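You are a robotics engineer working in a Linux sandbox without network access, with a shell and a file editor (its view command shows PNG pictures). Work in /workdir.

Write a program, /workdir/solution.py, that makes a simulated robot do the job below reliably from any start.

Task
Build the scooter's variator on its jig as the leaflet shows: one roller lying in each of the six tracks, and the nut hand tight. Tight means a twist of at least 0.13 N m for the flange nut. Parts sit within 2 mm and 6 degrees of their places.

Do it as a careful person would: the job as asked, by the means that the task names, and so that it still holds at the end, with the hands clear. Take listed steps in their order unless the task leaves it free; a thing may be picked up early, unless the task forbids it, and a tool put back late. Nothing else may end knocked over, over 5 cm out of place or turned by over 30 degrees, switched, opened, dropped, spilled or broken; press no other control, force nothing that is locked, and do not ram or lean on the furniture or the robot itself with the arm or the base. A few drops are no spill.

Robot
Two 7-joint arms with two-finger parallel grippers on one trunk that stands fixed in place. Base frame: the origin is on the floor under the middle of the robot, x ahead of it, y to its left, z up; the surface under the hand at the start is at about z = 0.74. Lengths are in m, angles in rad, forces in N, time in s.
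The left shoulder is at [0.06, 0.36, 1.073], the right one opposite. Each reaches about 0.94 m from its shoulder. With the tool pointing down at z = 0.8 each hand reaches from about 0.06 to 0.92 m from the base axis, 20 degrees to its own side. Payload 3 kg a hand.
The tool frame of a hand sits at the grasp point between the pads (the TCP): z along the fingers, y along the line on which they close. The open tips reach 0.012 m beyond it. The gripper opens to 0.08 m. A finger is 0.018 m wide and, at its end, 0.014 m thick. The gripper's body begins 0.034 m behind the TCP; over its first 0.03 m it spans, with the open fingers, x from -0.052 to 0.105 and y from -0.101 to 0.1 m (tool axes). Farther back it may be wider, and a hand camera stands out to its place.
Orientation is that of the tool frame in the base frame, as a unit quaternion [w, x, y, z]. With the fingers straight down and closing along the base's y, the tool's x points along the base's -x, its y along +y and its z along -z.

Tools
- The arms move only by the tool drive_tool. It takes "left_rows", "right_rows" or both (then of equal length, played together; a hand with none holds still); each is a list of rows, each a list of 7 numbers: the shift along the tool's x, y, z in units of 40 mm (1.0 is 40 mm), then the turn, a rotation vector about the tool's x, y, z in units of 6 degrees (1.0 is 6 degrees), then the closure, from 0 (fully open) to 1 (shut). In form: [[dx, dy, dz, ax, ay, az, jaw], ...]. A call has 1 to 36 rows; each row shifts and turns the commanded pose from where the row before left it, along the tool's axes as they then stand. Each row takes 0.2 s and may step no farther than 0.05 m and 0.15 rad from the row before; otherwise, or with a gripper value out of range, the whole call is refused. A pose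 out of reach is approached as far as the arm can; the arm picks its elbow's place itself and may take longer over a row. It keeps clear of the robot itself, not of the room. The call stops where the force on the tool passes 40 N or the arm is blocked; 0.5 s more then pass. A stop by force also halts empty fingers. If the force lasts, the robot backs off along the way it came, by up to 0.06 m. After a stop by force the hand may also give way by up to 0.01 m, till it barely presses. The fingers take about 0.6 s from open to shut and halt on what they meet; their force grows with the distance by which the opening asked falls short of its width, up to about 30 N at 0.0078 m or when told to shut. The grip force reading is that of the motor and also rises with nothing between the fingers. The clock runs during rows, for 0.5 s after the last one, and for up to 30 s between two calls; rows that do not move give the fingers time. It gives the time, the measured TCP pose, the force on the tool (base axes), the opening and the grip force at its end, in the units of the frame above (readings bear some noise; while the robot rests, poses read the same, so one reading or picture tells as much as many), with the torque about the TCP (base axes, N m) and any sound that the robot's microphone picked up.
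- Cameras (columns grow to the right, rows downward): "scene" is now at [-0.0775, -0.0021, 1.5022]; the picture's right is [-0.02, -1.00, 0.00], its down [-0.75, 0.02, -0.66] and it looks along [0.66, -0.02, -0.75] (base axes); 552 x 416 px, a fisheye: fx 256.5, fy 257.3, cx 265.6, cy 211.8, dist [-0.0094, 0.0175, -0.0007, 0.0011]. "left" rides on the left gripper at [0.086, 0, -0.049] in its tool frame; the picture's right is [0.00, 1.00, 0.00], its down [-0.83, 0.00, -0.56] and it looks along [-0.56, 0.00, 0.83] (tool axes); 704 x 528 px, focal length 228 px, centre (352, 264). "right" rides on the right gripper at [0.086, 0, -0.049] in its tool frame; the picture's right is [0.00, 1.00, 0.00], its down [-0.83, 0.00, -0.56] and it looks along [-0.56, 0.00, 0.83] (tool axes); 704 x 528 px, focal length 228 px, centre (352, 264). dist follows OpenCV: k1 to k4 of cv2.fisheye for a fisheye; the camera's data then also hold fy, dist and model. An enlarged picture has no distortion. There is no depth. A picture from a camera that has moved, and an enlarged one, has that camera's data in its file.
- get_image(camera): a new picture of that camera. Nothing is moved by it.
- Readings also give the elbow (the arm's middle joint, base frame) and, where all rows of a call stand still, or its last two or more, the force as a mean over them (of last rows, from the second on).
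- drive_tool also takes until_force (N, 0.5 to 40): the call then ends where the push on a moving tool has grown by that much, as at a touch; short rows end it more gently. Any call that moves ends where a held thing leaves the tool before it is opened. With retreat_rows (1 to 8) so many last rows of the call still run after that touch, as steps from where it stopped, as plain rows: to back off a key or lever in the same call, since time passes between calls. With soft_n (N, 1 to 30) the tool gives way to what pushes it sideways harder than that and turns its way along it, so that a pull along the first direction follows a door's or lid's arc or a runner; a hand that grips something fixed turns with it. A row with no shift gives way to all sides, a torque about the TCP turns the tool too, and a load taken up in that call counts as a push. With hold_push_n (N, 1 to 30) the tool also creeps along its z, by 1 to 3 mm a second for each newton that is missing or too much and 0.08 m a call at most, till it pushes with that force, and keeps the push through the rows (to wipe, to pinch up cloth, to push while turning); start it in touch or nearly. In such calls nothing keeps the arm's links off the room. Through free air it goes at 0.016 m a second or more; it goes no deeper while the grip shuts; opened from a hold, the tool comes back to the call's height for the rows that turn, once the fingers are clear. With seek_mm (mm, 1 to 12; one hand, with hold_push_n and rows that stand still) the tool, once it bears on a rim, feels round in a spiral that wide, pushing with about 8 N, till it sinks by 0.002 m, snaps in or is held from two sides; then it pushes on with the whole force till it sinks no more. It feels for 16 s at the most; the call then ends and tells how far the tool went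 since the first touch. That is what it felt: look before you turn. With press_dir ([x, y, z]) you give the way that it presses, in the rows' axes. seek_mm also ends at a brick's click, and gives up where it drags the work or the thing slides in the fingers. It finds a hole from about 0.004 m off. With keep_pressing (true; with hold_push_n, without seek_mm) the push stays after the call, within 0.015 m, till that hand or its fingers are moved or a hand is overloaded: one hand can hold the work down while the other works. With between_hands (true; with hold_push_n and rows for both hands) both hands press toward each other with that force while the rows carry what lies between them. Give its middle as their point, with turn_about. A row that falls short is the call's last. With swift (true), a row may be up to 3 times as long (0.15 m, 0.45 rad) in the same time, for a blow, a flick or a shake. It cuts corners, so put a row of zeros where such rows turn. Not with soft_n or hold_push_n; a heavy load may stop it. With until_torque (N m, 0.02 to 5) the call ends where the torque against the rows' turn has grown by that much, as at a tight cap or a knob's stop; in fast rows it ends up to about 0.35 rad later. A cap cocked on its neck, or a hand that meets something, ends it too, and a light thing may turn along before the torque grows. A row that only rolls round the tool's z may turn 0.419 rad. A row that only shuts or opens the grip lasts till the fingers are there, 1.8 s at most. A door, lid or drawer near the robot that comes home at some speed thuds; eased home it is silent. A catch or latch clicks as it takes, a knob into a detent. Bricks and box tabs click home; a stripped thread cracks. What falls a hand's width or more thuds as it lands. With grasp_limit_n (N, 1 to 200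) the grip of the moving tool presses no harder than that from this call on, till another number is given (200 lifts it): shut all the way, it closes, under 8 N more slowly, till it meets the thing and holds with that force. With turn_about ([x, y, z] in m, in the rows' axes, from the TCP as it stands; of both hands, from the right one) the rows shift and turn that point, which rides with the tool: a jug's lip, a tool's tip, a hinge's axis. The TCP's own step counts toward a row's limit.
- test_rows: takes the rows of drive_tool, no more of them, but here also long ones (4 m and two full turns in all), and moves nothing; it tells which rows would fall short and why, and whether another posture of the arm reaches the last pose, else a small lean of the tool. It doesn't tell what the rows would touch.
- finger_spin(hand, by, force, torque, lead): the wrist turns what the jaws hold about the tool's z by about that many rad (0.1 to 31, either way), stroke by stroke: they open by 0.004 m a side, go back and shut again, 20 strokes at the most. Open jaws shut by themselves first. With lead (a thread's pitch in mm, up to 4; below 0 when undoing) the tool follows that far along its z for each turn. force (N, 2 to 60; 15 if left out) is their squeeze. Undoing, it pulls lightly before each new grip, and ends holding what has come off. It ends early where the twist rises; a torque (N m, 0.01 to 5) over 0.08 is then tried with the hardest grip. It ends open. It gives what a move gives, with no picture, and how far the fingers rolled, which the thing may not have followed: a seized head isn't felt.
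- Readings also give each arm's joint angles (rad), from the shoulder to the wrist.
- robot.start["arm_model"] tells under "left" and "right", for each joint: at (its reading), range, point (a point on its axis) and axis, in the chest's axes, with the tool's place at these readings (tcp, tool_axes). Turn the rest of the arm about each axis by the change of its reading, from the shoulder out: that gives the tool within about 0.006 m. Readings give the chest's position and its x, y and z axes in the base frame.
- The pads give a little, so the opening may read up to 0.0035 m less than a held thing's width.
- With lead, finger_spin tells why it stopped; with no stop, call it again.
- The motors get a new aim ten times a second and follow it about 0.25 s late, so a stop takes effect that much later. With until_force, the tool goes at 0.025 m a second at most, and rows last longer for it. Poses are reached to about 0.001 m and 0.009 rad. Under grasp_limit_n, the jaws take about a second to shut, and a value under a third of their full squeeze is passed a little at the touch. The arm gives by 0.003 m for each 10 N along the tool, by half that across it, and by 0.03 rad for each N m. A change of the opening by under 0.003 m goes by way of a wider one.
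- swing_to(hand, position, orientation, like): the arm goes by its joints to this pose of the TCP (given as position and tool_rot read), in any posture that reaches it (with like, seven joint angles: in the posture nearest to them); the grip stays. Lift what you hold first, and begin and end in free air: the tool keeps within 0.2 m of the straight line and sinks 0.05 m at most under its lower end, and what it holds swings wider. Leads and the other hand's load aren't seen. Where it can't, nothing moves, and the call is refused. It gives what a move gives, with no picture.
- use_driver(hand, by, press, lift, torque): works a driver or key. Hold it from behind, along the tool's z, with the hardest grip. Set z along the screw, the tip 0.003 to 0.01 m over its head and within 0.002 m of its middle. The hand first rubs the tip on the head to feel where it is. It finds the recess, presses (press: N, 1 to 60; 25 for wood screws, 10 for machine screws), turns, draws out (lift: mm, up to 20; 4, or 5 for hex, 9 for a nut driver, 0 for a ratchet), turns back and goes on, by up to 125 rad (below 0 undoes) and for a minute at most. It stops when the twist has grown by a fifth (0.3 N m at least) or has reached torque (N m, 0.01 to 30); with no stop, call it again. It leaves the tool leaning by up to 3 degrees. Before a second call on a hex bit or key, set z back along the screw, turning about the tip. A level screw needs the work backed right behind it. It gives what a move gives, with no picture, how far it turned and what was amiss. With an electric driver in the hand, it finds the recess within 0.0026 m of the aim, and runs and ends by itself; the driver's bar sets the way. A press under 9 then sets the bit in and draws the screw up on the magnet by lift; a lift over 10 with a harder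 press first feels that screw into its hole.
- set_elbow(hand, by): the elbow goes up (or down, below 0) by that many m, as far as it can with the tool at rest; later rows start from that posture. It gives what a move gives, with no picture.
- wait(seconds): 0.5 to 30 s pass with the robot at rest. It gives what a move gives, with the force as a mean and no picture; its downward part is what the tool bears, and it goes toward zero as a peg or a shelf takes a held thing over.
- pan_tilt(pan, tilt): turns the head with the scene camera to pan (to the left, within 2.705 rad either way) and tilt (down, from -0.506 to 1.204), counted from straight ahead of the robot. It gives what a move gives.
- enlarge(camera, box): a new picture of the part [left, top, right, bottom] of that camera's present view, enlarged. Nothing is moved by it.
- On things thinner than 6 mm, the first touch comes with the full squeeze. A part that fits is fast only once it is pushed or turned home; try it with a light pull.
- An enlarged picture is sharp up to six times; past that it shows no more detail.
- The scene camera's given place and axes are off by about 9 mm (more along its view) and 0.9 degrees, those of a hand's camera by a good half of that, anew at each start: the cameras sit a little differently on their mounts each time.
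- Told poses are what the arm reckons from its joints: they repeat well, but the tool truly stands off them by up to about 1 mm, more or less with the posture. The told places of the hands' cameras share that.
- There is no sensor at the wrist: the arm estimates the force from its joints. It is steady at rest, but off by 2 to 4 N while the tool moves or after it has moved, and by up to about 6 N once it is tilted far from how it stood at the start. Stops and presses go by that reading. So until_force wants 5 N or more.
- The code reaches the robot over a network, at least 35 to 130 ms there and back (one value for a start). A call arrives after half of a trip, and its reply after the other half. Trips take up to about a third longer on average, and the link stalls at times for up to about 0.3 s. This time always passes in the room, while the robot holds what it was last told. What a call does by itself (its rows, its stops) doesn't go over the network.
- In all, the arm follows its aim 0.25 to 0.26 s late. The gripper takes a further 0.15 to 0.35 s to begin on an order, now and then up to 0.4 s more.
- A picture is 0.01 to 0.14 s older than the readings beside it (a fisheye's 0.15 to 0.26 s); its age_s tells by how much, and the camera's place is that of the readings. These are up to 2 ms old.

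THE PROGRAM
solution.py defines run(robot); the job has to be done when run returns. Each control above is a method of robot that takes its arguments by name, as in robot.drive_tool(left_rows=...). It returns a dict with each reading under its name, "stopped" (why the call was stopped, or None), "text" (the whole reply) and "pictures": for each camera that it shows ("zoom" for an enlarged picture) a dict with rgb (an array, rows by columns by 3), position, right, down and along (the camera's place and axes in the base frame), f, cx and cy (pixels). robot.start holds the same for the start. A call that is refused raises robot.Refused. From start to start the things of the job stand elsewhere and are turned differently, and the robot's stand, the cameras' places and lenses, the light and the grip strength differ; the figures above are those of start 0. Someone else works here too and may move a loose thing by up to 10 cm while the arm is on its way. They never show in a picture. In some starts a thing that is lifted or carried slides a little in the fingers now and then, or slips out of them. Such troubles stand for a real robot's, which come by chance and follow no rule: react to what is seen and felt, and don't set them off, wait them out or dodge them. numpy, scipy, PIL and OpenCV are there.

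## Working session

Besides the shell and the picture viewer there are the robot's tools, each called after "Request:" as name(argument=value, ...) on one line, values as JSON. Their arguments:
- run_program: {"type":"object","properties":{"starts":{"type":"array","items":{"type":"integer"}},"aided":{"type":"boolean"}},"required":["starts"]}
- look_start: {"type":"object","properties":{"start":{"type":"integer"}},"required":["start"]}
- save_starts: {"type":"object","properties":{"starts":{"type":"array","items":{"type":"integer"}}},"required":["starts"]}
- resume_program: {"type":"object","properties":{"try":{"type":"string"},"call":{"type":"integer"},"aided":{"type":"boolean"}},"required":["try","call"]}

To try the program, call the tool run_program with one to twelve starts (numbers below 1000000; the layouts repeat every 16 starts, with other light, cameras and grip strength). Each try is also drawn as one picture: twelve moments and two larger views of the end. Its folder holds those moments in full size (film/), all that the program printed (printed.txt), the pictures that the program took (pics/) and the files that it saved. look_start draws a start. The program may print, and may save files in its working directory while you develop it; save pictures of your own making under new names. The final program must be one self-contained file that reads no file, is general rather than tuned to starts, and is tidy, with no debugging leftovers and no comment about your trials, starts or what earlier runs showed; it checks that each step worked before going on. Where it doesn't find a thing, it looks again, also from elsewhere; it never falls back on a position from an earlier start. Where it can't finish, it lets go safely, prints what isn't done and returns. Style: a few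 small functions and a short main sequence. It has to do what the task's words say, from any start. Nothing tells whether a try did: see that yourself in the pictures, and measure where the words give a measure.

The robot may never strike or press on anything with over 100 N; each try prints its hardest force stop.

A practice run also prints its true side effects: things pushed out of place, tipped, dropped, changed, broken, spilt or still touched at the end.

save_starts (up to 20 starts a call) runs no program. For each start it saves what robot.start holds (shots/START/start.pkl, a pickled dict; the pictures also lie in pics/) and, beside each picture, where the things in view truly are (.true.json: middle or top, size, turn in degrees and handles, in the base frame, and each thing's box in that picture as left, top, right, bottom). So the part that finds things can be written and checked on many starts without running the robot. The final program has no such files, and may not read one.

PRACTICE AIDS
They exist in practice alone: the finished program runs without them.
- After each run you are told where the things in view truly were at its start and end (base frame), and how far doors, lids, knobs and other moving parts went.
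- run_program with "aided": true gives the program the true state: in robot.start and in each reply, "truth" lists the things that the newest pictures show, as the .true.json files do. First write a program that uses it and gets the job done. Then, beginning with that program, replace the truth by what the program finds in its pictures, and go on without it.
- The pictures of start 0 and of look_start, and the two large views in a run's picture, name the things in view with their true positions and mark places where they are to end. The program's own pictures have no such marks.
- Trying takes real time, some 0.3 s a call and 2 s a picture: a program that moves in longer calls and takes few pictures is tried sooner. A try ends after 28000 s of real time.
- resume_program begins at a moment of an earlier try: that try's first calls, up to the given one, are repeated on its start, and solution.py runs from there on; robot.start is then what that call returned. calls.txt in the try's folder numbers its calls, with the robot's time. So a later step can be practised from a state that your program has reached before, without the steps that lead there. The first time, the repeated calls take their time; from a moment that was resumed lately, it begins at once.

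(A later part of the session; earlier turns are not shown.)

```bash
cd /workdir && sed -n 330,760p solution.py
```

```text
        width = int(size * self.scale(self.on_level(pixels.mean(axis=(0, 1)), level - 12)) / 8) * 2 + 1
        for _ in range(12):
            for points in known:
                if self.shows(points).any():
                    cv2.fillConvexPoly(mask, cv2.convexHull(np.int32(self.pixels(points) / 4)), 0)
            fill = cv2.blur(mask, (width, width), borderType=cv2.BORDER_CONSTANT)
            _, most, _, (u, v) = cv2.minMaxLoc(cv2.GaussianBlur(fill, (0, 0), width / 6))
            if most < least:
                return
            yield pixels[v, u]
            cv2.circle(mask, (u, v), width * 3 // 4, 0, -1)

    def level(self, shrink):
        """The picture's slopes at 1 / shrink of its size, their noise, and a map of its
        edges as complex numbers: strength up to 1, and twice the normal's angle."""
        if shrink not in self.levels:
            image = cv2.GaussianBlur(np.sqrt(self.rgb.astype(np.float32) + 4), (0, 0), 0.45 * shrink + 0.5)
            image = cv2.warpAffine(image, np.eye(2, 3) / shrink, (round(image.shape[1] / shrink),
                                                                 round(image.shape[0] / shrink)),
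                                   borderMode=cv2.BORDER_REPLICATE)
            gx, gy = (cv2.Scharr(image, -1, *order) / 32 for order in ((1, 0), (0, 1)))
            double = ((gx + 1j * gy) ** 2).sum(axis=2)
            size = np.sqrt(np.abs(double)).astype(np.float32) + 1e-6
            noise = 2.5 * np.median(size) + 0.02
            crest = (size / cv2.dilate(size, np.ones((3, 3)))) ** 2
            edges = double / (size ** 2 + (1.5 * noise) ** 2) * crest
            self.levels[shrink] = gx, gy, noise, edges.astype(np.complex64)
        return self.levels[shrink]

    def outline(self, shape, T):
        """The visible edge points of a posed shape, their pixels and their normals there."""
        points, directions = shape.edges(apply(inv(T), self.eye))
        world = apply(T, points)
        shown = self.sees(world) if self.screens else self.shows(world)
        uv = self.pixels(world[shown])
        along = unit(self.pixels(apply(T, points[shown] + 0.1 * directions[shown])) - uv)
        return points[shown], uv, along[:, ::-1] * (1, -1)

    def crossings(self, uv, normals, shrink, span):
        """Offsets and strengths of the edges that cross the normals near the pixels."""
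        gx, gy, noise, _ = self.level(shrink)
        steps = np.arange(-span - 1, span + 2)
        at = (uv[:, None] / shrink + normals[:, None] * steps[:, None]).astype(np.float32)
        gx, gy = (cv2.remap(g, at, None, cv2.INTER_LINEAR) for g in (gx, gy))
        nx, ny = normals.T[:, :, None, None]
        across, aside = norm(gx * nx + gy * ny, axis=2), norm(gx * ny - gy * nx, axis=2)[:, 1:-1]
        before, here, after = across[:, :-2], across[:, 1:-1], across[:, 2:]
        peak = (here > before) & (here >= after)
        offsets = steps[1:-1] + peak * (after - before) / (4 * here - 2 * before - 2 * after + 1e-9 + ~peak)
        size = np.maximum(here - 1.5 * aside, 0) ** 2
        return offsets * shrink, peak * size / (size + noise ** 2)


def grain_in(view, shape, T):
    """How far the picture may be shrunk for a search of this shape."""
    return max(1.0, round(2 * view.scale(T[:3, 3]) * shape.grain) / 2)


def search(view, shape, guesses, reach):
    """Slides each guessed pose over the picture by up to reach; gives (score, pose), best first."""
    shrink = grain_in(view, shape, guesses[0])
    span = int(reach * view.scale(guesses[0][:3, 3]) / shrink) + 1
    edges = np.pad(view.level(shrink)[3], span + 1)
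    slides = np.mgrid[-span:span + 1, -span:span + 1].reshape(2, -1)
    found = []
    for T in guesses:
        _, uv, normals = view.outline(shape, T)
        if len(uv) < 12:
            continue
        u, v = np.round(uv / shrink).astype(int).T + span + 1
        met = edges.take((v * edges.shape[1] + u)[:, None] + slides[1] * edges.shape[1] + slides[0])
        scores = ((normals @ (1, -1j)).astype(np.complex64) ** 2 @ met).real / len(uv)
        middle = apply(T, shape.middle)
        slide = view.camera[:3, :2] @ slides[:, scores.argmax()] * shrink / view.scale(middle)
        ray = unit(middle + slide - view.eye)
        found.append((scores.max(), shift(slide - ray * slide[2] / ray[2] if ray[2] < -0.4 else slide) @ T))
    return sorted(found, key=lambda item: -item[0])


def refine(view, shape, T, slack, axes=np.eye(4)):
    """Fits a shape's edges to the picture's; gives (share of edges met, pose).

    slack: how far it is likely to shift along and turn about the given axes."""
    middle = placed(axes, apply(T, shape.middle))
    start = inv(middle) @ T
    slack = np.maximum(np.array(slack, float), 1e-4)
    x, coarse = np.zeros(6), grain_in(view, shape, T)

    def posed(change):
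        return middle @ shift(change[:3]) @ turn(change[3:]) @ start

    for shrink in (coarse, max(1.0, round(coarse) / 2), max(1.0, round(coarse / 2) / 2)):
        points, uv, normals = view.outline(shape, posed(x))
        if len(uv) < 12:
            return 0.0, T
        slopes = np.stack([((view.pixels(apply(posed(x + 0.01 * e), points)) - uv) * normals).sum(1) * 100
                           for e in np.eye(6)], axis=1)
        offsets, strengths = view.crossings(uv, normals, shrink, 6)
        step = np.zeros(6)
        for width in np.geomspace(2.2, 0.7, 8) * shrink:
            votes = strengths * np.exp(-0.5 * ((offsets - (slopes @ step)[:, None]) / width) ** 2)
            total = votes.sum(axis=1) + 1e-9
            weighted = slopes.T * total / (total + 0.3) / (3 * width) ** 2
            step = np.linalg.solve(weighted @ slopes + np.diag(slack ** -2),
                                   weighted @ ((votes * offsets).sum(axis=1) / total) - x / slack ** 2)
        x = x + step
    misses = (offsets - (slopes @ step)[:, None]) / shrink
    return (strengths * np.exp(-0.5 * misses ** 2)).max(axis=1).mean(), posed(x)


def locate(view, shape, guesses, reach, slack, keep=3):
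    """The best fit (score, pose) of a shape near some guessed poses."""
    fits = [refine(view, shape, T, slack) for _, T in search(view, shape, guesses, reach)[:keep]]
    return max(fits, key=lambda fit: fit[0], default=(0.0, guesses[0]))


LENS = np.array([[0, -0.8271, -0.5621, 86], [1, 0, 0, 0], [0, -0.5621, 0.8271, -49], [0, 0, 0, 1]])


def fit_mount(views, seen, jig):
    """The camera's pose on the hand, and the jig's, under which all views of the jig agree.

    seen: the jig's pose as fitted in each view."""
    marks = np.vstack([rectangle(-63, 63, 78, 16)[:4], circle(45, 38.7, corners=4)[:4], [Z * 105] * 2])
    local = [apply(inv(view.camera) @ T, marks) for view, T in zip(views, seen)]

    def unpack(x):
        return LENS @ shift(x[:3]) @ turn(x[3:6]), jig @ shift(x[6:9]) @ turn(Z * x[9])

    def errors(x):
        mount, T = unpack(x)
        misses = []
        for view, true in zip(views, local):
            q = apply(inv(view.tool @ mount) @ T, marks)
            misses.append((q[:, :2] / q[:, 2:] - true[:, :2] / true[:, 2:]) * true[:, 2:])
        return np.ravel(misses)

    return unpack(least_squares(errors, np.zeros(10), loss="soft_l1", f_scale=0.3).x)


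# --------------------------------------------------------------------- hands

OPENING = 7.0  # how much wider than a part the jaws stand around it
EASY_POSTURE = [-0.26, -0.24, 0.0, 2.26, 0.0, 1.12, -0.26]  # joint angles with the elbow up, out of the way

# Points on a finger, from its shut to its open place, and on the rest of the hand.
ACROSS = np.linspace(0, 14 + OPENING / 2, 6)
FINGER = np.vstack([lattice((-9, 9), ACROSS, (-7, -2, 3, 7.5)), lattice((-9, -4.5, 0, 4.5, 9), ACROSS, [12]),
                    lattice((-10, 0, 10), (0, 8, 16, 23), [-15]), lattice((-10, 0, 10), (0, 10, 20, 29), [-24])])
BODY = np.vstack([lattice((-14, -5, 5, 14), range(-100, 101, 10), [-31]),
                  lattice((-24, 24), range(-102, 103, 17), [-43]), lattice((-33, 33), range(-102, 103, 34), (-65, -95)),
                  lattice((-54, -43, -32), (-21, -7, 7, 21), [-42]), lattice([-56], (-21, 0, 21), (-58, -75)),
                  lattice((45, 58), (-20, 0, 20), [-55]), lattice((70, 82), range(-26, 27, 13), [-41]),
                  lattice((95, 107), range(-26, 27, 13), [-47]), lattice([115], (-26, 0, 26), [-75])]
                 + [circle(68, z, corners=8)[:-1] for z in (-125, -190, -255)])


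def hand_points(gap):
    finger = FINGER + Y * gap / 2
    return np.vstack([finger, finger * (1, -1, 1), BODY])


def attitude(yaw, tip=0.0):
    """The tool pointing down, turned by yaw and tipped about its closing line (camera up)."""
    return turn(Z * yaw) @ turn(Y * (180 + tip))


def taut(heights):
    """The heights of a string pulled tight over some heights."""
    string = heights.copy()
    for a, b in itertools.combinations(range(len(heights)), 2):
        string[a:b + 1] = np.maximum(string[a:b + 1], np.linspace(heights[a], heights[b], b - a + 1))
    return string


class Hand:
    """One arm with its gripper and camera."""

    def __init__(self, robot, side):
        self.robot, self.side = robot, side
        self.sign = 1 if side == "left" else -1
        self.shoulder = np.array([60, 360 * self.sign, 1073])
        self.home = shift((520, 480 * self.sign, 1100)) @ attitude(0)
        self.reading, self.jaw, self.tangled = robot.start, 0.0, False
        self.mount, self.offset, self.white = LENS, np.zeros(3), np.ones(3)
        self.aim, self.load = self.pose, None  # load: the part that it holds, in the tool's frame

    def call(self, control, **arguments):
        try:
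            return control(**arguments)
        except self.robot.Refused as refusal:
            raise Mishap(f"the robot refused a call: {refusal}") from refusal

    def read(self, name):
        return self.reading[f"{self.side}_{name}"]

    @property
    def pose(self):
        T = shift(np.array(self.read("position")) * 1000 + self.offset)
        T[:3, :3] = Rotation.from_quat(np.roll(self.read("tool_rot"), -1)).as_matrix()
        return T

    @property
    def gap(self):
        return self.read("width") * 1000

    def posture(self, T):
        """Shoulder to wrist distance, and the three wrist angles, with the elbow up."""
        z = T[..., :3, 2]
        forearm = flange = T[..., :3, 3] - 207 * z - self.shoulder
        for _ in range(4):
            out = unit(forearm - z * dot(forearm, z)[..., None])
            wrist = flange - 88 * out
            length = norm(wrist, axis=-1)
            bend = 0.21 + np.arccos(np.minimum((length ** 2 + 392.8 ** 2 - 326.6 ** 2) / (785.6 * length), 1))
            hinge = unit(np.cross(Z, wrist))
            forearm = unit(wrist * np.cos(bend)[..., None] + np.cross(hinge, wrist) * np.sin(bend)[..., None])
        roll = -self.sign * np.degrees(np.arctan2(dot(T[..., :3, 1], out), -dot(T[..., :3, 0], out)))
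        return length, angle_between(hinge, np.cross(out, z)), angle_between(forearm, z), wrap(roll + 45) - 45

    def strain(self, T):
        """How awkward poses are: 0 is easy, and 1 is the limit of the arm."""
        length, twist, bend, roll = self.posture(T)
        parts = [(length - 660) / 56, (360 - length) / 70, (twist - 25) / 84, (30 - bend) / 22,
                 (np.abs(roll + 45) - 110) / 35]
        return norm(np.maximum(parts, 0), 4, axis=0)

    def split(self, T):
        """An orientation as a lean from straight down and a yaw within the wrist's range."""
        lean = swing(-Z, T[:3, 2])
        yaw = bearing(-(inv(lean) @ T)[:3, 0])
        nominal = bearing(T[:3, 3] - self.shoulder) + self.sign * self.posture(T)[3]
        return turn_vector(lean), nominal + wrap(yaw - nominal)

    def path(self, start, end, step):
        """Poses from start to end, eased at both ends, that keep the wrist in its range."""
        (lean, yaw), (lean_end, yaw_end) = self.split(start), self.split(end)
        way = end[:3, 3] - start[:3, 3]
        ease = 0.7 if step > 10 else 0.0
        rows = max(norm(way) / step, np.hypot(norm(lean_end - lean), yaw_end - yaw) / 8)
        parts = np.linspace(0, 1, int(rows * (1 + 0.57 * ease)) + 2)[1:]
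        return [shift(start[:3, 3] + way * s) @ turn(lean + (lean_end - lean) * s)
                @ attitude(yaw + (yaw_end - yaw) * s)
                for s in (1 - ease) * parts + ease * parts ** 2 * (3 - 2 * parts)]

    def rows(self, poses, stride):
        """The robot's rows for some poses, cut up where they would be too long."""
        rows = []
        for a, b in zip([self.aim] + poses, poses):
            way, rotation = (inv(a) @ b)[:3, 3], turn_vector(inv(a) @ b)
            count = int(max(norm(way) / 49, norm(rotation) / 8.5) / stride) + 1
            rows += [[*(apply(turn(-rotation * k / count), way) / count / 40).tolist(),
                      *(rotation / count / 6).tolist(), self.jaw] for k in range(count)]
        return rows

    def play(self, poses, trust=(0.0, 0.0), **options):
        """Drives through the poses; gives the reason for a stop, if any.

        trust: the shares of the miss at the end, in place and in turn, that the next move makes up for."""
        rows = self.rows(poses, 3 if options.get("swift") else 1)
        for k in range(0, len(rows), 36):
            self.reading = self.call(self.robot.drive_tool, **{f"{self.side}_rows": rows[k:k + 36]}, **options)
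            if self.load and self.gap < 5:
                name, self.load = self.load.shape.name, None
                raise Mishap(f"the {name} has slipped out of the fingers")
            if self.reading["stopped"]:
                self.aim = self.pose
                return self.reading["stopped"]
        miss = inv(poses[-1]) @ self.pose
        self.aim = poses[-1] @ shift(trust[0] * miss[:3, 3]) @ turn(trust[1] * turn_vector(miss))
        return None

    def misses(self, goal):
        return norm((self.pose - goal)[:3, 3]) > 4 or norm(turn_vector(inv(goal) @ self.pose)) > 4

    def follow(self, poses):
        """Drives through free air."""
        goal = poses[-1]
        stop = self.play(poses + [goal], (0.65, 0.3))
        if not stop and self.misses(goal):
            self.aim = self.pose
            stop = self.play(self.path(self.aim, goal, 25) + [goal], (0.65, 0.3))
        self.tangled = self.misses(goal)
        if stop or self.tangled:
            self.aim = self.pose
            raise Mishap(f"the {self.side} hand was stopped: {stop or 'out of reach'}")

    def move(self, goal, step=45.0):
        self.follow(self.path(self.aim, goal, step))

    def feel(self, goal, step=4.0, force=8.0):
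        """Goes down slowly till it touches something; gives the height that is left."""
        start, way = self.aim, unit((goal - self.aim)[:3, 3])
        if self.play(self.path(start, goal, step), until_force=force):
            self.aim = placed(goal, start[:3, 3] + way * (way @ (self.pose - start)[:3, 3]))
        return self.pose[2, 3] - goal[2, 3]

    def press(self, poses, force, **options):
        """Drives through some poses while it presses down."""
        self.play(poses, hold_push_n=force, press_dir=(-self.aim[2, :3]).tolist(), **options)
        self.aim = self.pose

    def route(self, goal, blocks, land):
        """The way to a pose, or else to just over it, as low as the blocks on the way allow."""
        poses = np.array([self.aim] + self.path(self.aim, goal, 45))
        points = hand_points(max(self.gap, 80 * (1 - self.jaw)))
        points = apply(poses, np.vstack([points, self.load.corners]) if self.load else points)
        floor = np.full(points.shape[:2], TABLE + 58)
        for block in blocks:
            if block.summit > TABLE + 45:
                near = block.distance(points * (1, 1, 0) + Z * block.frame[2, 3]) < 28
                floor[near] = np.maximum(floor[near], block.summit + 15)
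        lifts = taut(np.maximum(floor - points[..., 2], 0).max(axis=1))
        route = [raised(T, lift) for T, lift in zip(poses, lifts)]
        return self.path(self.aim, route[0], 25) + route[1:] + (self.path(route[-1], goal, 25) if land else [])

    def retire(self, blocks):
        """Goes out of the way, and there swings the arm by its joints into an easy posture."""
        if self.play(self.route(self.home, blocks, True)):
            raise Mishap(f"the {self.side} hand was stopped on its way back")
        self.reading = self.call(self.robot.swing_to, hand=self.side, position=(self.home[:3, 3] / 1000).tolist(),
                                 orientation=[0, 0, 1, 0], like=EASY_POSTURE)
        self.aim, self.tangled = self.pose, False

    def travel(self, goal, blocks, land=True):
        """Goes to a pose; sets out anew if the shoulder turns over, which would soon bring the arm to a stop."""
        self.follow(self.route(goal, blocks, land))
        if abs(np.degrees(self.read("joint angles")[2])) > 80:
            self.retire(blocks)
            self.follow(self.route(goal, blocks, land))

    def set_gap(self, gap, move=True):
        self.jaw = float(np.clip(1 - gap / 80, 0, 1))
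        if move:
            self.play([self.aim])

    def viewing(self, eye, attitudes):
        """An easy pose, in one of some attitudes, that brings the camera as near to a point as may be."""
        back = unit((self.shoulder - eye) * (1, 1, 0))
        poses = np.array([placed(T, eye + back * pull - (T @ self.mount)[:3, 3])
                          for pull in range(0, 300, 10) for T in attitudes])
        return poses[np.maximum(self.strain(poses), 0.8).argmin()]

    def facing(self, point, distance, yaw, tip=0.0):
        """The same for a camera that faces a point from a distance."""
        return self.viewing(point - distance * (attitude(yaw, tip) @ self.mount)[:3, 2], [attitude(yaw, tip)])

    def above(self, point):
        """The same for a camera right above a point."""
        yaw = bearing(point - self.shoulder)
        return self.viewing(point + Z * 160, [attitude(yaw + self.sign * spin, tip)
                                              for spin, tip in ((0, 30), (-90, 25), (-170, 12))])

    def look(self, point, radius):
        """An enlarged view of what lies within a radius of a point."""
        q = apply(inv(self.pose @ self.mount), np.vstack([circle(radius, 0), circle(0, radius / 2)]) + point)
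        uv = np.clip(q[:, :2] / np.maximum(q[:, 2:], 1) * 228 + (352, 264), 0, (704, 528))
        half = np.array([352, 264]) * max(1 / 6, *np.ptp(uv, axis=0) / (704, 528))
        middle = np.clip((uv.min(axis=0) + uv.max(axis=0)) / 2, half, (704, 528) - half)
        frame = [*(middle - half).tolist(), *(middle + half).tolist()]
        picture = self.call(self.robot.enlarge, camera=self.side, box=frame)["pictures"]["zoom"]
        lens = np.eye(4)
        lens[:3, :3] = Rotation.from_matrix(np.stack([picture[k] for k in ("right", "down", "along")], 1)).as_matrix()
        return View(picture, placed(lens @ inv(LENS), self.pose[:3, 3]), self.mount, self.gap, self.white)


# ----------------------------------------------------------------- the bench

TABLE_TOP = box(0, 2000, -2000, 2000, TABLE)
# In the jig's frame: its white label, the room that the work takes, and what stands behind it.
LABEL = strokes([rectangle(-68, -60, 47, 14.2)], 1)[0]
WORK = np.vstack([circle(47, 36), circle(47, 78), circle(8, 108)])
FURNITURE = [box(37, 450, -585, -215, 62), box(37, 60, -585, -223, 72), box(37, 55, -415, -335, 94),
             box(175, 450, -220, 240, 260), box(50, 450, 200, 390, 35), box(68, 450, 440, 700, 45)]
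# The pegs and rails on the right and the left board, and how high parts lie on their pegs.
PEGS = {-1: [box(x - 5, x + 5, y - 9, y + 9, 17) for x in (0, 60) for y in (-80, 0, 80)]
        + [Block(19, 3, frame=shift((-60, y, 0))) for y in (-80, 0, 80)],
        1: [Block(26, 7, frame=shift((-60, y, 0))) for y in (-95, -30, 35, 100)]
        + [Block(26, 10, frame=shift((38, y, 0))) for y in (-65, 70)]}
STANDS = {SHIM: 10, WASHER: 10, PLATE: 11.5}

# The leaflet's steps, with the number of parts.
ORDER = {SHIM: 1, SLEEVE: 1, SHEAVE: 1, ROLLER: 6, PLATE: 1, BUSH: 3, WASHER: 1, NUT: 1}
# Heights over the table at which the parts on the shaft sit (the nut before it is turned), and are let go.
SEATS = {SHIM: 47, SLEEVE: 49, SHEAVE: 49.2, PLATE: 76.4, WASHER: 89.2, NUT: 99}
RELEASES = {SHIM: 72, SLEEVE: 56, SHEAVE: 52, PLATE: 78, WASHER: 95, NUT: 98}
SHAFT_TIP, NUT_SEAT = 104.5, 92
# The seats on the sheave. A roller's x points outward and its y up.
ON_SHEAVE = {ROLLER: [turn(Z * a) @ shift((21.4, 0, 17.8)) @ turn(X * 90) @ shift(-ROLLER.middle) for a in TRACKS],
             BUSH: [shift(pin + Z * 24.8) for pin in PINS]}
ROTOR = (SHEAVE, ROLLER, PLATE, BUSH)  # what turns as one on the shaft
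SHEAVE_YAW = 62  # a pin toward the label, once the nut has dragged it round a little


class Part:
    """A shape at a pose, and how well it fitted a picture there; real: the part that is imagined to lie so."""

    def __init__(self, shape, pose, score=1.0, real=None):
        self.shape, self.pose, self.score, self.real = shape, pose, score, real or self
        self.middle, self.corners = apply(pose, shape.middle), apply(pose, shape.corners)
        self.blocks = [block.moved(pose) for block in shape.blocks]
        self.hull = self.middle + 1.15 * (apply(pose, shape.points) - self.middle)

    def overlaps(self, other):
        return norm((self.middle - other.middle)[:2]) < max(self.shape.radius, other.shape.radius) + 3


def on_its_side(T):
    """A lying part's pose, rolled so that its y is level, as the jaws will roll it."""
    roll = -np.degrees(np.arctan2(T[2, 1], -T[2, 0]))
    return T @ turn(Z * roll) if abs(T[2, 2]) < 0.5 else T


class Bench:
    """What is known of the table: the jig and what is built on it, the boards and the loose parts."""

    def __init__(self, hands):
        self.hands, self.jig, self.furniture = hands, None, []
        self.boards, self.sightings, self.built = {}, [], []
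        self.last_place = np.zeros(3)
        self.setbacks, self.patience, self.chance = 0, 30, np.random.default_rng(0)

    def whim(self, count):
        """Random costs that grow with each setback, so that what failed isn't tried the same way again."""
        return self.chance.random(count) * min(self.setbacks, 4)

    def fitted(self, shape):
        return [part for part in self.built if part.shape is shape]

    def move_built(self, part, T, riders=()):
        """Corrects the pose of a built part, and moves the parts of some other shapes with it."""
```

```bash
cd /workdir && sed -n 760,1200p solution.py
```

```text
        """Corrects the pose of a built part, and moves the parts of some other shapes with it."""
        change = T @ inv(part.pose)
        self.built = [Part(other.shape, change @ other.pose) if other is part or other.shape in riders else other
                      for other in self.built]

    @staticmethod
    def settled(shape, T):
        """A part that was let go just over the table, as it will come to rest."""
        spot = apply(T, shape.middle) * (1, 1, 0) + Z * (TABLE - 0.5)
        tilt = 90 * round(angle_between(T[:3, 2], Z) / 90)
        return Part(shape, shape.resting(spot, tilt, bearing(T[:3, 2 if tilt == 90 else 0])), 0.99)

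    def missing(self, shape):
        """How many parts of a shape are still to be built in."""
        return ORDER[shape] - len(self.fitted(shape))

    def on_shaft(self, height, yaw):
        return shift(apply(self.jig, Z * height)) @ turn(Z * yaw)

    def on_work(self, points):
        return norm((points - self.jig[:3, 3])[..., :2], axis=-1) < 43

    def is_free(self, shape, seat):
        return not any(Part(shape, seat).overlaps(part) for part in self.fitted(shape))

    def seats(self, shape):
        """The poses in which the parts of a shape are to sit."""
        if shape in ON_SHEAVE:
            return [self.fitted(SHEAVE)[0].pose @ seat for seat in ON_SHEAVE[shape]]
        if shape is PLATE:
            return [self.on_shaft(SEATS[shape], bearing(self.fitted(SHEAVE)[0].pose[:3, 0]))]
        return [self.on_shaft(SEATS[shape], bearing(self.jig[:3, 0]) + SHEAVE_YAW)]

    def free_seats(self, shape):
        return [seat for seat in self.seats(shape) if self.is_free(shape, seat)]

    def screened(self, view, shape):
        """A view of the work, set up to leave out what its other parts hide of a shape."""
        view.screens = self.furniture[len(FURNITURE) + 1:] + [
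            block for part in self.built if part.shape is not shape for block in part.blocks]
        return view

    @property
    def loose(self):
        """The loose parts: the best sightings, one for each place and no more of a shape than there are."""
        parts = []
        for part in sorted(self.sightings, key=lambda part: -part.score):
            if (sum(other.shape is part.shape for other in parts) < self.missing(part.shape)
                    and not any(part.overlaps(other) for other in parts)):
                parts.append(part)
        return parts

    def set_jig(self, jig):
        self.jig = jig
        self.furniture = [block.moved(jig) for block in FURNITURE + JIG.blocks]

    def blocks(self, but=None):
        """All obstacles, but for one part."""
        parts = self.loose + self.built + list(self.boards.values())
        parts = [part for part in parts if not but or part is not but.real]
        return ([TABLE_TOP] + self.furniture + [block for part in parts for block in part.blocks]
                + [peg.moved(board.pose) for side, board in self.boards.items() for peg in PEGS[side]])

    def hides(self, part, eye):
        """Whether much of a part is behind something, as seen from a point."""
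        sight = np.linspace(part.corners, eye, 80)[6:]
        return np.any([block.distance(sight).min(axis=0) < 1 for block in self.blocks(part)], axis=0).mean() > 0.2

    def open_ground(self, points):
        """Which points lie over the table's top, clear of the furniture and of the jig's bright spots."""
        x, y, _ = np.moveaxis(apply(inv(self.jig), points), -1, 0)
        clear = [block.distance(points) > 0 for block in self.furniture[:len(FURNITURE)]]
        return np.all(clear + [np.abs(x + 22) < 208, np.abs(y) < 610,
                               np.hypot(np.abs(x) - 63, np.abs(y) - 78) > 9,
                               (np.abs(x + 63) > 9) | (np.abs(y) > 53)], axis=0)

    @property
    def slabs(self):
        return [board.blocks[0] for board in self.boards.values()] + [JIG.blocks[0].moved(self.jig)]

    def overhang(self, point, lift):
        """How far a point lies beside the board or the jig's base that is this high; for the table, within any."""
        gaps = [slab.distance(point * (1, 1, 0) + Z * (TABLE + 6)) for slab in self.slabs if lift in (0, slab.top)]
        return min(gaps, default=np.inf) if lift else 4 - min(gaps)

    def recognise(self, view, pixel, shape, reach):
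        """The part of a shape, at rest in any way, that best fits the picture near a pixel."""
        sag = 6 if shape.period == 120 else 0.7
        floors = {(0, 0), (JIG.blocks[0].top, 0), (BOARD.height, 0), (BOARD.height, STANDS.get(shape, 0))}
        fits = [(0.0, np.eye(4))]
        for rests, (lift, stand) in itertools.product(shape.rests, floors):
            tilt, height = sag if abs(rests[0][2, 2]) > 0.5 else 5, apply(rests[0], shape.middle)[2]
            point = view.on_level(pixel, TABLE + lift + stand + height) - Z * height
            if self.overhang(point, lift) < 6:
                view.screens = [slab for slab in self.slabs if not lift and slab.distance(point + Z) < 25]
                score, T = locate(view, shape, [shift(point) @ T for T in rests], reach, (5, 5, sag, tilt, tilt, 10))
                fits.append((score * (0.75 if self.overhang(apply(T, shape.middle), lift) > 2 * sag else 1), T))
        score, T = max(fits, key=lambda fit: fit[0])
        return Part(shape, on_its_side(T), score)

    def find_board(self, view, side):
        for pixel in itertools.islice(view.patches(WOOD, 200, 0.5, self.open_ground), 1):
            point = view.on_level(pixel, TABLE + 12) - Z * 12
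            guesses = [shift(point + X * x) @ T for T in BOARD.rests[0] for x in (-20, 20)]
            score, T = locate(view, BOARD, guesses, 45, (9, 9, 0.3, 0.1, 0.1, 3))
            if score > 0.5:
                self.boards[side] = Part(BOARD, T @ turn(Z * 180 * (T[0, 0] < 0)), score)

    def find_parts(self, view):
        """Takes note of the loose parts in a picture."""
        known = [apply(self.jig, WORK)] + [part.hull for part in self.loose if part.score > 0.7]
        for shapes in ([SHEAVE], [PLATE], [ROLLER], [BUSH, NUT, SLEEVE, SHIM, WASHER]):
            size, least, reach = (70, 0.3, 22) if shapes[0].period == 120 else (15, 0.15, 9)
            shapes = [shape for shape in shapes if self.missing(shape)]
            for pixel in view.patches(shapes[0].tint, size, least, self.open_ground, known) if shapes else ():
                parts = [self.recognise(view, pixel, shape, reach) for shape in shapes]
                parts = [part for part in parts if part.score > (0.3 if part.shape is ROLLER else 0.42)]
                known += [part.hull for part in sorted(parts, key=lambda part: part.score)[-1:]]
                self.sightings += [part for part in parts if self.open_ground(part.middle * (1, 1, 0) + Z * 750)
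                                   and view.shows(part.middle + circle(14, 0)).all()]

    def refit(self, view):
        """Corrects the poses of the plate and the sheave, which turn freely, by a picture of the work."""
        shapes = [shape for shape in (PLATE, SHEAVE) if self.fitted(shape)][:1 + bool(self.missing(BUSH))]
        for shape, play, riders in zip(shapes, (28, 4), (ROTOR, ON_SHEAVE)):
            part, lead = self.fitted(shape)[0], self.fitted(shapes[0])[0]
            yaw = wrap(bearing(lead.pose[:3, 0]) - bearing(part.pose[:3, 0]), 120)
            guesses = [part.pose @ turn(Z * (yaw + a)) for a in range(-play, play + 1, 4)]
            score, T = locate(self.screened(view, shape), shape, guesses, 1, (0.5, 0.5, 0.3, 0.3, 0.3, 3))
            if score > 0.45:
                self.move_built(part, T, riders)

    def check_seat(self, view, shape, seat):
        """Takes note of the part that sits in a seat, or is caught above it."""
        lifts = np.arange(0, TABLE + SHAFT_TIP + 2 - seat[2, 3], 2.5)
        guesses = [raised(T, lift) for T in spun(seat, shape.period, 6) for lift in lifts]
        score, T = locate(self.screened(view, shape), shape, guesses, 1, (0.5, 0.5, 1.5, 2, 2, 5), keep=5)
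        off = apply(T, shape.middle) - apply(seat, shape.middle)
        if score > 0.45 and norm(off[:2]) < 2.5:
            (self.built if off[2] < {BUSH: 3.7, NUT: 3}.get(shape, 2) else self.sightings).append(Part(shape, T))

    def check_track(self, view, seat):
        """Takes note of whether a roller lies in a track, if the track is in sight."""
        back = apply(seat, lattice((-3, 0, 3), [7.7], (3, 5, 8, 10)))
        seen = self.screened(view, ROLLER).sees(back)
        if seen.mean() < 0.5:
            return
        self.built = [part for part in self.built if part.shape is not ROLLER or not part.overlaps(Part(ROLLER, seat))]
        if view.tinted(view.colours(back[seen]), BLUE).mean() > 0.4:
            middle = seat @ shift(ROLLER.middle)
            guesses = [raised(middle, lift) @ turn(way) @ shift(-ROLLER.middle)
                       for way, lift in ((Y * 0, 0), (Y * 90, 3.6), (Y * 45, 5), (Y * -45, 5), (X * 90, 6.5))]
            fits = [locate(view, ROLLER, [T], 2, (1, 1, 1, 4, 4, 4)) for T in guesses]
            if fits[0][0] > max(0.3, *(score for score, _ in fits[1:])):
                self.built.append(Part(ROLLER, fits[0][1]))

    def find_stray(self, view, shape):
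        """Takes note of a small part that lies on the work, out of its place."""
        top = TABLE + (78.5 if self.fitted(PLATE) else 66)
        known, fits = [part.hull for part in self.fitted(shape)], []
        for pixel in view.patches(shape.tint, 15, 0.3, self.on_work, known, top + 7):
            spot = view.on_level(pixel, top + 7) - Z * 7
            guesses = [shape.resting(spot, tilt, yaw) for tilt in (0, 30, 60, 90, 180) for yaw in range(0, 360, 20)]
            fits.append(locate(self.screened(view, shape), shape, guesses, 8, (3, 3, 2, 15, 15, 15), keep=6))
        fits = [fit for fit in fits if norm((apply(fit[1], shape.middle) - self.jig[:3, 3])[:2]) > 12]
        score, T = max(fits, key=lambda fit: fit[0], default=(0.0, None))
        if score > (0.3 if shape is ROLLER else 0.6):
            self.sightings.append(Part(shape, T, score))

    def forget(self, point, radius, axes=(1, 1, 0)):
        self.sightings = [part for part in self.sightings if norm((part.middle - point) * axes) > radius]


# ------------------------------------------------------------------ planning

class Grip(NamedTuple):
    """A way to hold a part: the tool's pose in the part's frame."""
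    tool: np.ndarray
    width: float
    cost: float


class Plan(NamedTuple):
    """A way to take a part from its pose (start) to another (goal), which may be a stop on the table."""
    cost: float
    hand: Hand
    part: Part
    grip: Grip
    start: np.ndarray
    goal: np.ndarray = None
    stopover: bool = False


def clearance(tools, width, blocks):
    """How close the hand comes to some blocks at each of some poses, up to 8."""
    body = hand_points(width)
    x, y, z = np.moveaxis(tools[:, :3, :3] @ body.T + tools[:, :3, 3:], 1, 0).reshape(3, -1).astype(np.float32)
    owners, room = np.repeat(np.arange(len(tools)), len(body)), np.full(len(tools), 8.0)
    for block in sorted(blocks, key=lambda block: -block.summit):
        low = z < block.summit + 8
        if low.sum() < 0.7 * len(low):
            x, y, z, owners, low = x[low], y[low], z[low], owners[low], low[low]
        reach = np.abs(block.frame[:2, :3]) @ (*np.add(block.half, block.radius), block.top) + 8
        u, v = block.frame[:2, 3].tolist()
        near = low & (np.abs(x - u) < reach[0]) & (np.abs(y - v) < reach[1])
        np.minimum.at(room, owners[near], block.distance(np.stack([x[near], y[near], z[near]], axis=1)))
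    return room


def tightness(room):
    return np.where(room > 0.05, 4 * np.exp(-np.abs(room) / 1.5), np.inf)


def side_grips(shape, width, span, heights, spins=(0,), most=180):
    """Grips across a part's axis, within a span of its height, with the tool tipped by up to most."""
    line = np.outer(np.linspace(*span, 12), Z)
    grips = []
    for tip, height, x in itertools.product(TIPS[np.abs(TIPS) <= most], heights, (-4.5, -2, 0, 2, 4.5)):
        corner = 4.5 * (np.abs(polar(1, tip)).sum() - 1) * (abs(tip) <= 60)  # how much lower it reaches when tipped
        tool = shift(Z * (height + corner)) @ attitude(spins[0], tip) @ shift((-x, 0, -7.5))
        u, _, w = apply(inv(tool), line).T
        depths = np.min([9 - np.abs(u), 12 - w, w + 7], axis=0)
        hold = min(1, np.clip(depths / 2.5, 0, 1).mean() * max(1, (span[1] - span[0]) / 8))
        for T in [turn(Z * (spin - spins[0])) @ tool for spin in spins] if hold > 0.25 else ():
            own = tightness(clearance(T[None], width + 0.3, shape.blocks[1:]))[0]
            grips += [Grip(T, width, 1.5 / hold - 1.5 + own + abs(u.mean()) / 10)] * int(own < np.inf)
    return grips


def corner_grips(width):
    """Grips on a thin ring that lies flat on the table, with the lowest corners of tipped fingers."""
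    return [Grip(shift((0.7 * np.sign(tip), 0, 0.2)) @ attitude(0, tip) @ shift((9 * np.sign(tip), 0, -12)), width, 6)
            for tip in (20, -20, 30, -30, 38, -38)]


TIPS = np.array([0, 180] + [sign * tip for sign in (1, -1)
                            for tip in (10, 20, 30, 38, 45, 60, 75, 90, 105, 120, 135, 150, 165)])
GRIPS = {
    SHIM: side_grips(SHIM, 27, (0.4, 1.6), (-0.5, 4.7), most=45) + corner_grips(27),
    WASHER: side_grips(WASHER, 22, (0.4, 2.1), (1, 4.7), most=45) + corner_grips(22),
    SLEEVE: side_grips(SLEEVE, 20, (0.5, 27.5), (19, 24), most=90),
    SHEAVE: side_grips(SHEAVE, 27, (17.8, 25.5), [23.7], (0, 60), 45),
    PLATE: side_grips(PLATE, 25.6, (2, 12.3), [9.5], range(0, 120, 15), 45),
    BUSH: side_grips(BUSH, 15.5, (5.5, 14.6), (7, 10, 12, 14, 16.5)),
    NUT: side_grips(NUT, 19, (1.6, 14), (9, 12, 15), most=90) + side_grips(NUT, 23, (0.3, 1.6), (1, 5)),
    PIN: side_grips(PIN, 5.8, (29, 37.7), [34.5], most=45),
    ROLLER: side_grips(ROLLER, 16, (0.8, 12.2), (6.5, 9), most=90)
    + [Grip(shift(ROLLER.middle) @ turn(X * 90) @ shift((-side * x, 0, -z)), 13, cost) for side in (-1, 1)
       for x, z, cost in ((2, 12, 0), (4.5, 14.5, 0.3), (9, 12, 0.3), (12.2, 13.6, 0.5), (2, 16.5, 3))],
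}
PINCHES = [Grip(attitude(yaw, tip) @ turn(X * roll) @ shift((-x, 0, -z)), 0, cost + abs(roll) / 10)
           for yaw in range(0, 360, 15) for tip in (0, 15, -15, 30, -30, 45) for roll in (0, 15, -15)
           for x, z, cost in ((0, 9, 6), (4.5, 9, 6.5), (-4.5, 9, 6.5), (0, 12, 7.5), (6.5, 11.5, 8), (-6.5, 11.5, 8),
                              (0, 14, 11), (7, 13.5, 12), (-7, 13.5, 12))]
# Shut fingers that push along x with the lowest corner of one side, or drag with their lowest edge, at the origin.
PUSHES = [Grip(shift((-14, side, 0)) @ attitude(yaw, tip) @ shift((9 * np.sign(tip), 0, -12)), 0, abs(side) / 7)
          for yaw in (90, -90) for tip in (0, 10, -10, 20, -20, 30, -30, 45) for side in (0, -3, 3, -5, 5, -7, 7)]
DRAGS = [Grip(attitude(yaw, tip) @ shift((9 * np.sign(tip), side, -12)), 0, 0)
         for yaw in range(0, 360, 15) for tip in (0, 15, -15, 30, -30, 45) for side in (0, -9, 9)]
# How a roller is held in its track: cost, how far out from and up over its seat, and the outward lean of the
# fingers, which have to pass between the shaft and a pin and end just over the sleeve.
LAYINGS = ((0, 2.0, 4.7, 15), (0.5, 1.4, 4.3, 18), (2, 1.0, 4.5, 20), (5, 0.9, 5.7, 22))


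def hold_costs(hand, tools, width, blocks):
    """How hard it is for a hand to stand at some poses; infinite where it can't."""
    lean = angle_between(tools[..., :3, 2], -Z)
    costs = np.where(lean < 62, (lean / 25) ** 2 + 6 * np.maximum(-tools[..., 2, 0], 0), np.inf)
    strain, roll = hand.strain(tools[costs < np.inf]), hand.posture(tools[costs < np.inf])[3]
    costs[costs < np.inf] += np.where(strain < 1, 3 * (strain ** 2 + strain ** 8) + ((roll + 10) / 200) ** 2, np.inf)
    costs[costs < np.inf] += tightness(clearance(tools[costs < np.inf], width, blocks))
    return costs


def best_holds(hand, shape, grips, places, blocks):
    """For each grip (all of one width), the least cost of it at one of some places (cost, pose), and that pose."""
    poses = (np.array([pose for _, pose in places])[:, None] @ shape.likenesses).reshape(-1, 4, 4)
    costs = hold_costs(hand, poses[:, None] @ np.array([grip.tool for grip in grips]), grips[0].width, blocks)
    costs += np.repeat([cost for cost, _ in places], len(shape.likenesses))[:, None]
    return costs.min(axis=0), poses[costs.argmin(axis=0)]


def cheapest(plans):
    return min((plan for plan in plans if plan and plan.cost < np.inf), key=lambda plan: plan.cost, default=None)


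def pick_plans(bench, hands, part):
    """The ways to take hold of a part, grouped by hand and width; their goals are left open."""
    groups = []
    for hand in hands:
        for _, grips in itertools.groupby(GRIPS[part.shape], lambda grip: grip.width):
            grips = list(grips)
            costs, starts = best_holds(hand, part.shape, grips, [(0, part.pose)], bench.blocks(part))
            costs += bench.whim(len(costs)) + 20 * max(0.5 - part.score, 0)
            groups.append([Plan(cost + grip.cost, hand, part, grip, start)
                           for cost, grip, start in zip(costs, grips, starts) if cost < np.inf])
    return [group for group in groups if group]


def pinch_plans(bench, hands, part):
    """The same for a rough pinch, heedless of how it lies, that gets a small part out of a corner."""
    tools = shift(part.middle) @ np.array([pinch.tool for pinch in PINCHES])
    width, groups = 2 * part.shape.radius + 1, []
    for hand in hands if part.shape in (ROLLER, BUSH, NUT) else ():
        costs = hold_costs(hand, tools, width, bench.blocks(part))
        costs += [pinch.cost for pinch in PINCHES] + bench.whim(len(costs))
        groups.append([Plan(costs[k], hand, part, Grip(inv(part.pose) @ tools[k], width, 0), part.pose)
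                       for k in np.argsort(costs)[:8] if costs[k] < np.inf])
    return [group for group in groups if group]


def complete(bench, groups, goals):
    """The best of some ways to hold a part by which it can be brought to one of some goals."""
    plans = []
    for group in groups:
        hand, part = group[0].hand, group[0].part
        costs, ends = best_holds(hand, part.shape, [plan.grip for plan in group], goals, bench.blocks(part))
        plans += [plan._replace(cost=plan.cost + cost, goal=end) for plan, cost, end in zip(group, costs, ends)]
    return cheapest(plans)


def free_spot(bench, part):
    """A roomy place on the table, well in from its edge, that both hands reach well."""
    spots = apply(bench.jig, lattice(range(-170, 41, 15), range(-450, 451, 15), [5]))
    room = np.min([block.distance(spots) for block in bench.blocks(part) if block is not TABLE_TOP], axis=0)
    room = np.minimum(room, spots[:, 0] - bench.jig[0, 3] + 205) - part.shape.radius
    tools = np.array([shift(spot) @ attitude(0) for spot in spots])
    costs = sum(hand.strain(tools) for hand in bench.hands) + norm(spots - bench.jig[:3, 3], axis=1) / 300
    return spots[(costs - np.minimum(room, 45) / 10 + bench.whim(len(spots)) / 4).argmin()] * (1, 1, 0) + Z * TABLE


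def drop_offs(shape, spot, tilt, yaw):
    """The places (cost, pose) at which a part may be let go to come to rest so; the first is that rest."""
    askew = [(tilt + more, yaw) for more in (-18, 18)] if tilt else [(15, a) for a in range(0, 360, 45)]
    return [(3, shape.resting(spot, tilt, yaw))] + [(5, shape.resting(spot, *way)) for way in askew if shape.topples]


def plan_stopover(bench, groups, goals):
    """A way to set a part down so that it can then be brought to a goal, stood up, or at least lies better."""
    part = groups[0][0].part
    shape, spot, plans = part.shape, free_spot(bench, part), []
    for tilt in (0, 90, 180)[int(shape is ROLLER):len(shape.rests)]:
        if tilt == 90 and shape is not ROLLER:
            goals = goals + [(cost + 4, T) for cost, T in drop_offs(shape, spot, 0, 0)]
        for yaw in range(0, 360, 30) if tilt == 90 else range(0, max(shape.period, 1), 15):
            places = drop_offs(shape, spot, tilt, yaw)
            plan = complete(bench, groups, places)
            if plan and not any(other.cost < plan.cost + 2 for other in plans):
                onward = complete(bench, pick_plans(bench, bench.hands, Part(shape, places[0][1], real=part)), goals)
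                plans.append(plan._replace(cost=plan.cost + (onward.cost if onward else 35), stopover=True))
        if plans and (tilt or cheapest(plans).cost < 18):
            break
    return cheapest(plans)


def plan_shove(bench, part):
    """The cost, the hand, the tool's first pose and the shift by which a part is best slid into more room."""
    blocks, points = bench.blocks(part), apply(part.pose, part.shape.points) - part.middle
    foot, top = points[:, 2].min() + 1, points[:, 2].max()
    options = [(np.inf, None, None, None)]
    for way in polar(np.array([[24], [45], [80]]), np.arange(0, 360, 15)).reshape(-1, 3):
        track = part.middle + np.linspace(0, 1, 12)[:, None] * way
        room = np.min([block.distance(track) for block in blocks if block.summit > part.middle[2] - 3], axis=0)
        if room.min() < min(room[0], 11) - 1 or bench.on_work(part.middle):
            continue
        rear = turn(Z * bearing(way)) @ shift(X * ((points @ unit(way)).min() - 3))
        kinds = [(0, 0, raised(rear, foot), PUSHES), (3, 0, raised(rear, max(foot, top - 2.5)), PUSHES),
                 (3 + norm(np.cross(way, part.pose[:3, 2])) / 4, 2.5, shift(Z * top), DRAGS)]
        moved = Part(part.shape, shift(0.4 * way) @ part.pose, real=part)  # what rolls goes only part of the way
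        holds = pick_plans(bench, bench.hands, moved) or pinch_plans(bench, bench.hands, moved)
        onward = cheapest(sum(holds, [])).cost if holds else 25
        for hand, (cost, push, place, grips) in itertools.product(bench.hands, kinds):
            tools = shift(part.middle) @ place @ np.array([grip.tool for grip in grips])
            costs = np.max([hold_costs(hand, shift(s * unit(way)) @ tools, -OPENING, blocks)
                            for s in (0, 4, 8, 13, 20, norm(way) / 2, norm(way))], axis=0)
            costs += cost + onward + bench.whim(len(tools)) + [grip.cost for grip in grips]
            options.append((costs.min(), hand, raised(tools[costs.argmin()], -push), way))
    return min(options, key=lambda option: option[0])


def releases(shape, seat):
    """The places (cost, pose) at which a part may be let go over its seat."""
    if shape is ROLLER:
        return [(cost, seat @ shift((out, up, 0)) @ turn(Z * -lean)) for cost, out, up, lean in LAYINGS]
    if shape is BUSH:
        return [(0, seat)]
    goal = raised(seat, RELEASES[shape] - SEATS[shape])
    others = spun(goal, shape.period, 15) if shape is not PLATE else []
    return [(0, goal)] + [(1.5 * (shape is SHEAVE), T) for T in others[1:]]


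def choose(bench, parts, goals):
    """The best way to bring one of some parts to one of some goals, or nearer to it."""
    holds = [pick_plans(bench, bench.hands, part) for part in parts]
    plans = [complete(bench, groups, goals) for groups in holds]
    for part, groups in zip(parts, holds):
        if not any(plan and plan.cost < 12 for plan in plans):
            groups = groups + pinch_plans(bench, bench.hands, part)
            plans += [plan_stopover(bench, groups, goals)] if groups else []
    return cheapest(plans)


# ------------------------------------------------------------------- looking

def go(bench, hand, goal, **options):
    """Takes a hand to a pose, with the other one out of the way."""
    for other in bench.hands:
        if other is not hand:
            park(bench, other)
    hand.travel(goal, bench.blocks(), **options)


def park(bench, hand):
    if norm((hand.aim - hand.home)[:3, 3]) > 20:
        hand.retire(bench.blocks())


def find_jig(bench, hand):
    for x, y in itertools.product((600, 480), (-100, 100, -300)):
        go(bench, hand, shift((x, y, 1050)) @ attitude(0))
        view = hand.look(np.array([x + 100, y, TABLE]), 500)
        for pixel in itertools.islice(view.patches(RED, 190, 0.15, lambda points: points[..., 0] < 1200), 3):
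            point = view.on_level(pixel, TABLE + 14) - Z * 14
            guesses = [shift(point) @ turn(Z * yaw) for yaw in range(-60, 61, 5)]
            score, T = locate(hand.look(point, 150), JIG, guesses, 50, (9, 9, 9, 1, 1, 4))
            if score > 0.6:
                return shift(T[:3, 3] * (1, 1, 0) + Z * TABLE) @ turn(Z * bearing(T[:3, 0]))
    raise Mishap("the jig is not to be seen")


def calibrate(bench, hand):
    """Finds how a hand's camera sits from views of the jig; gives the jig's pose as that hand has it."""
    point, slack = apply(bench.jig, Z * 40), (9, 9, 9, 2, 2, 2)
    views, seen = [], []
    for yaw, tip, distance in ((-170, 25, 220), (-110, 0, 200), (-50, 15, 260), (90, 10, 200), (30, -20, 200),
                               (0, 0, 200)):
        go(bench, hand, hand.facing(point, distance, bearing(point - hand.shoulder) + hand.sign * yaw, tip), land=False)
        view = hand.look(point - Z * 20, 105)
        _, T = locate(view, JIG, [bench.jig @ turn(Z * a) for a in (-2, 0, 2)], 25, slack)
        score, T = refine(view, JIG, T, slack)
        if score > 0.6:
```

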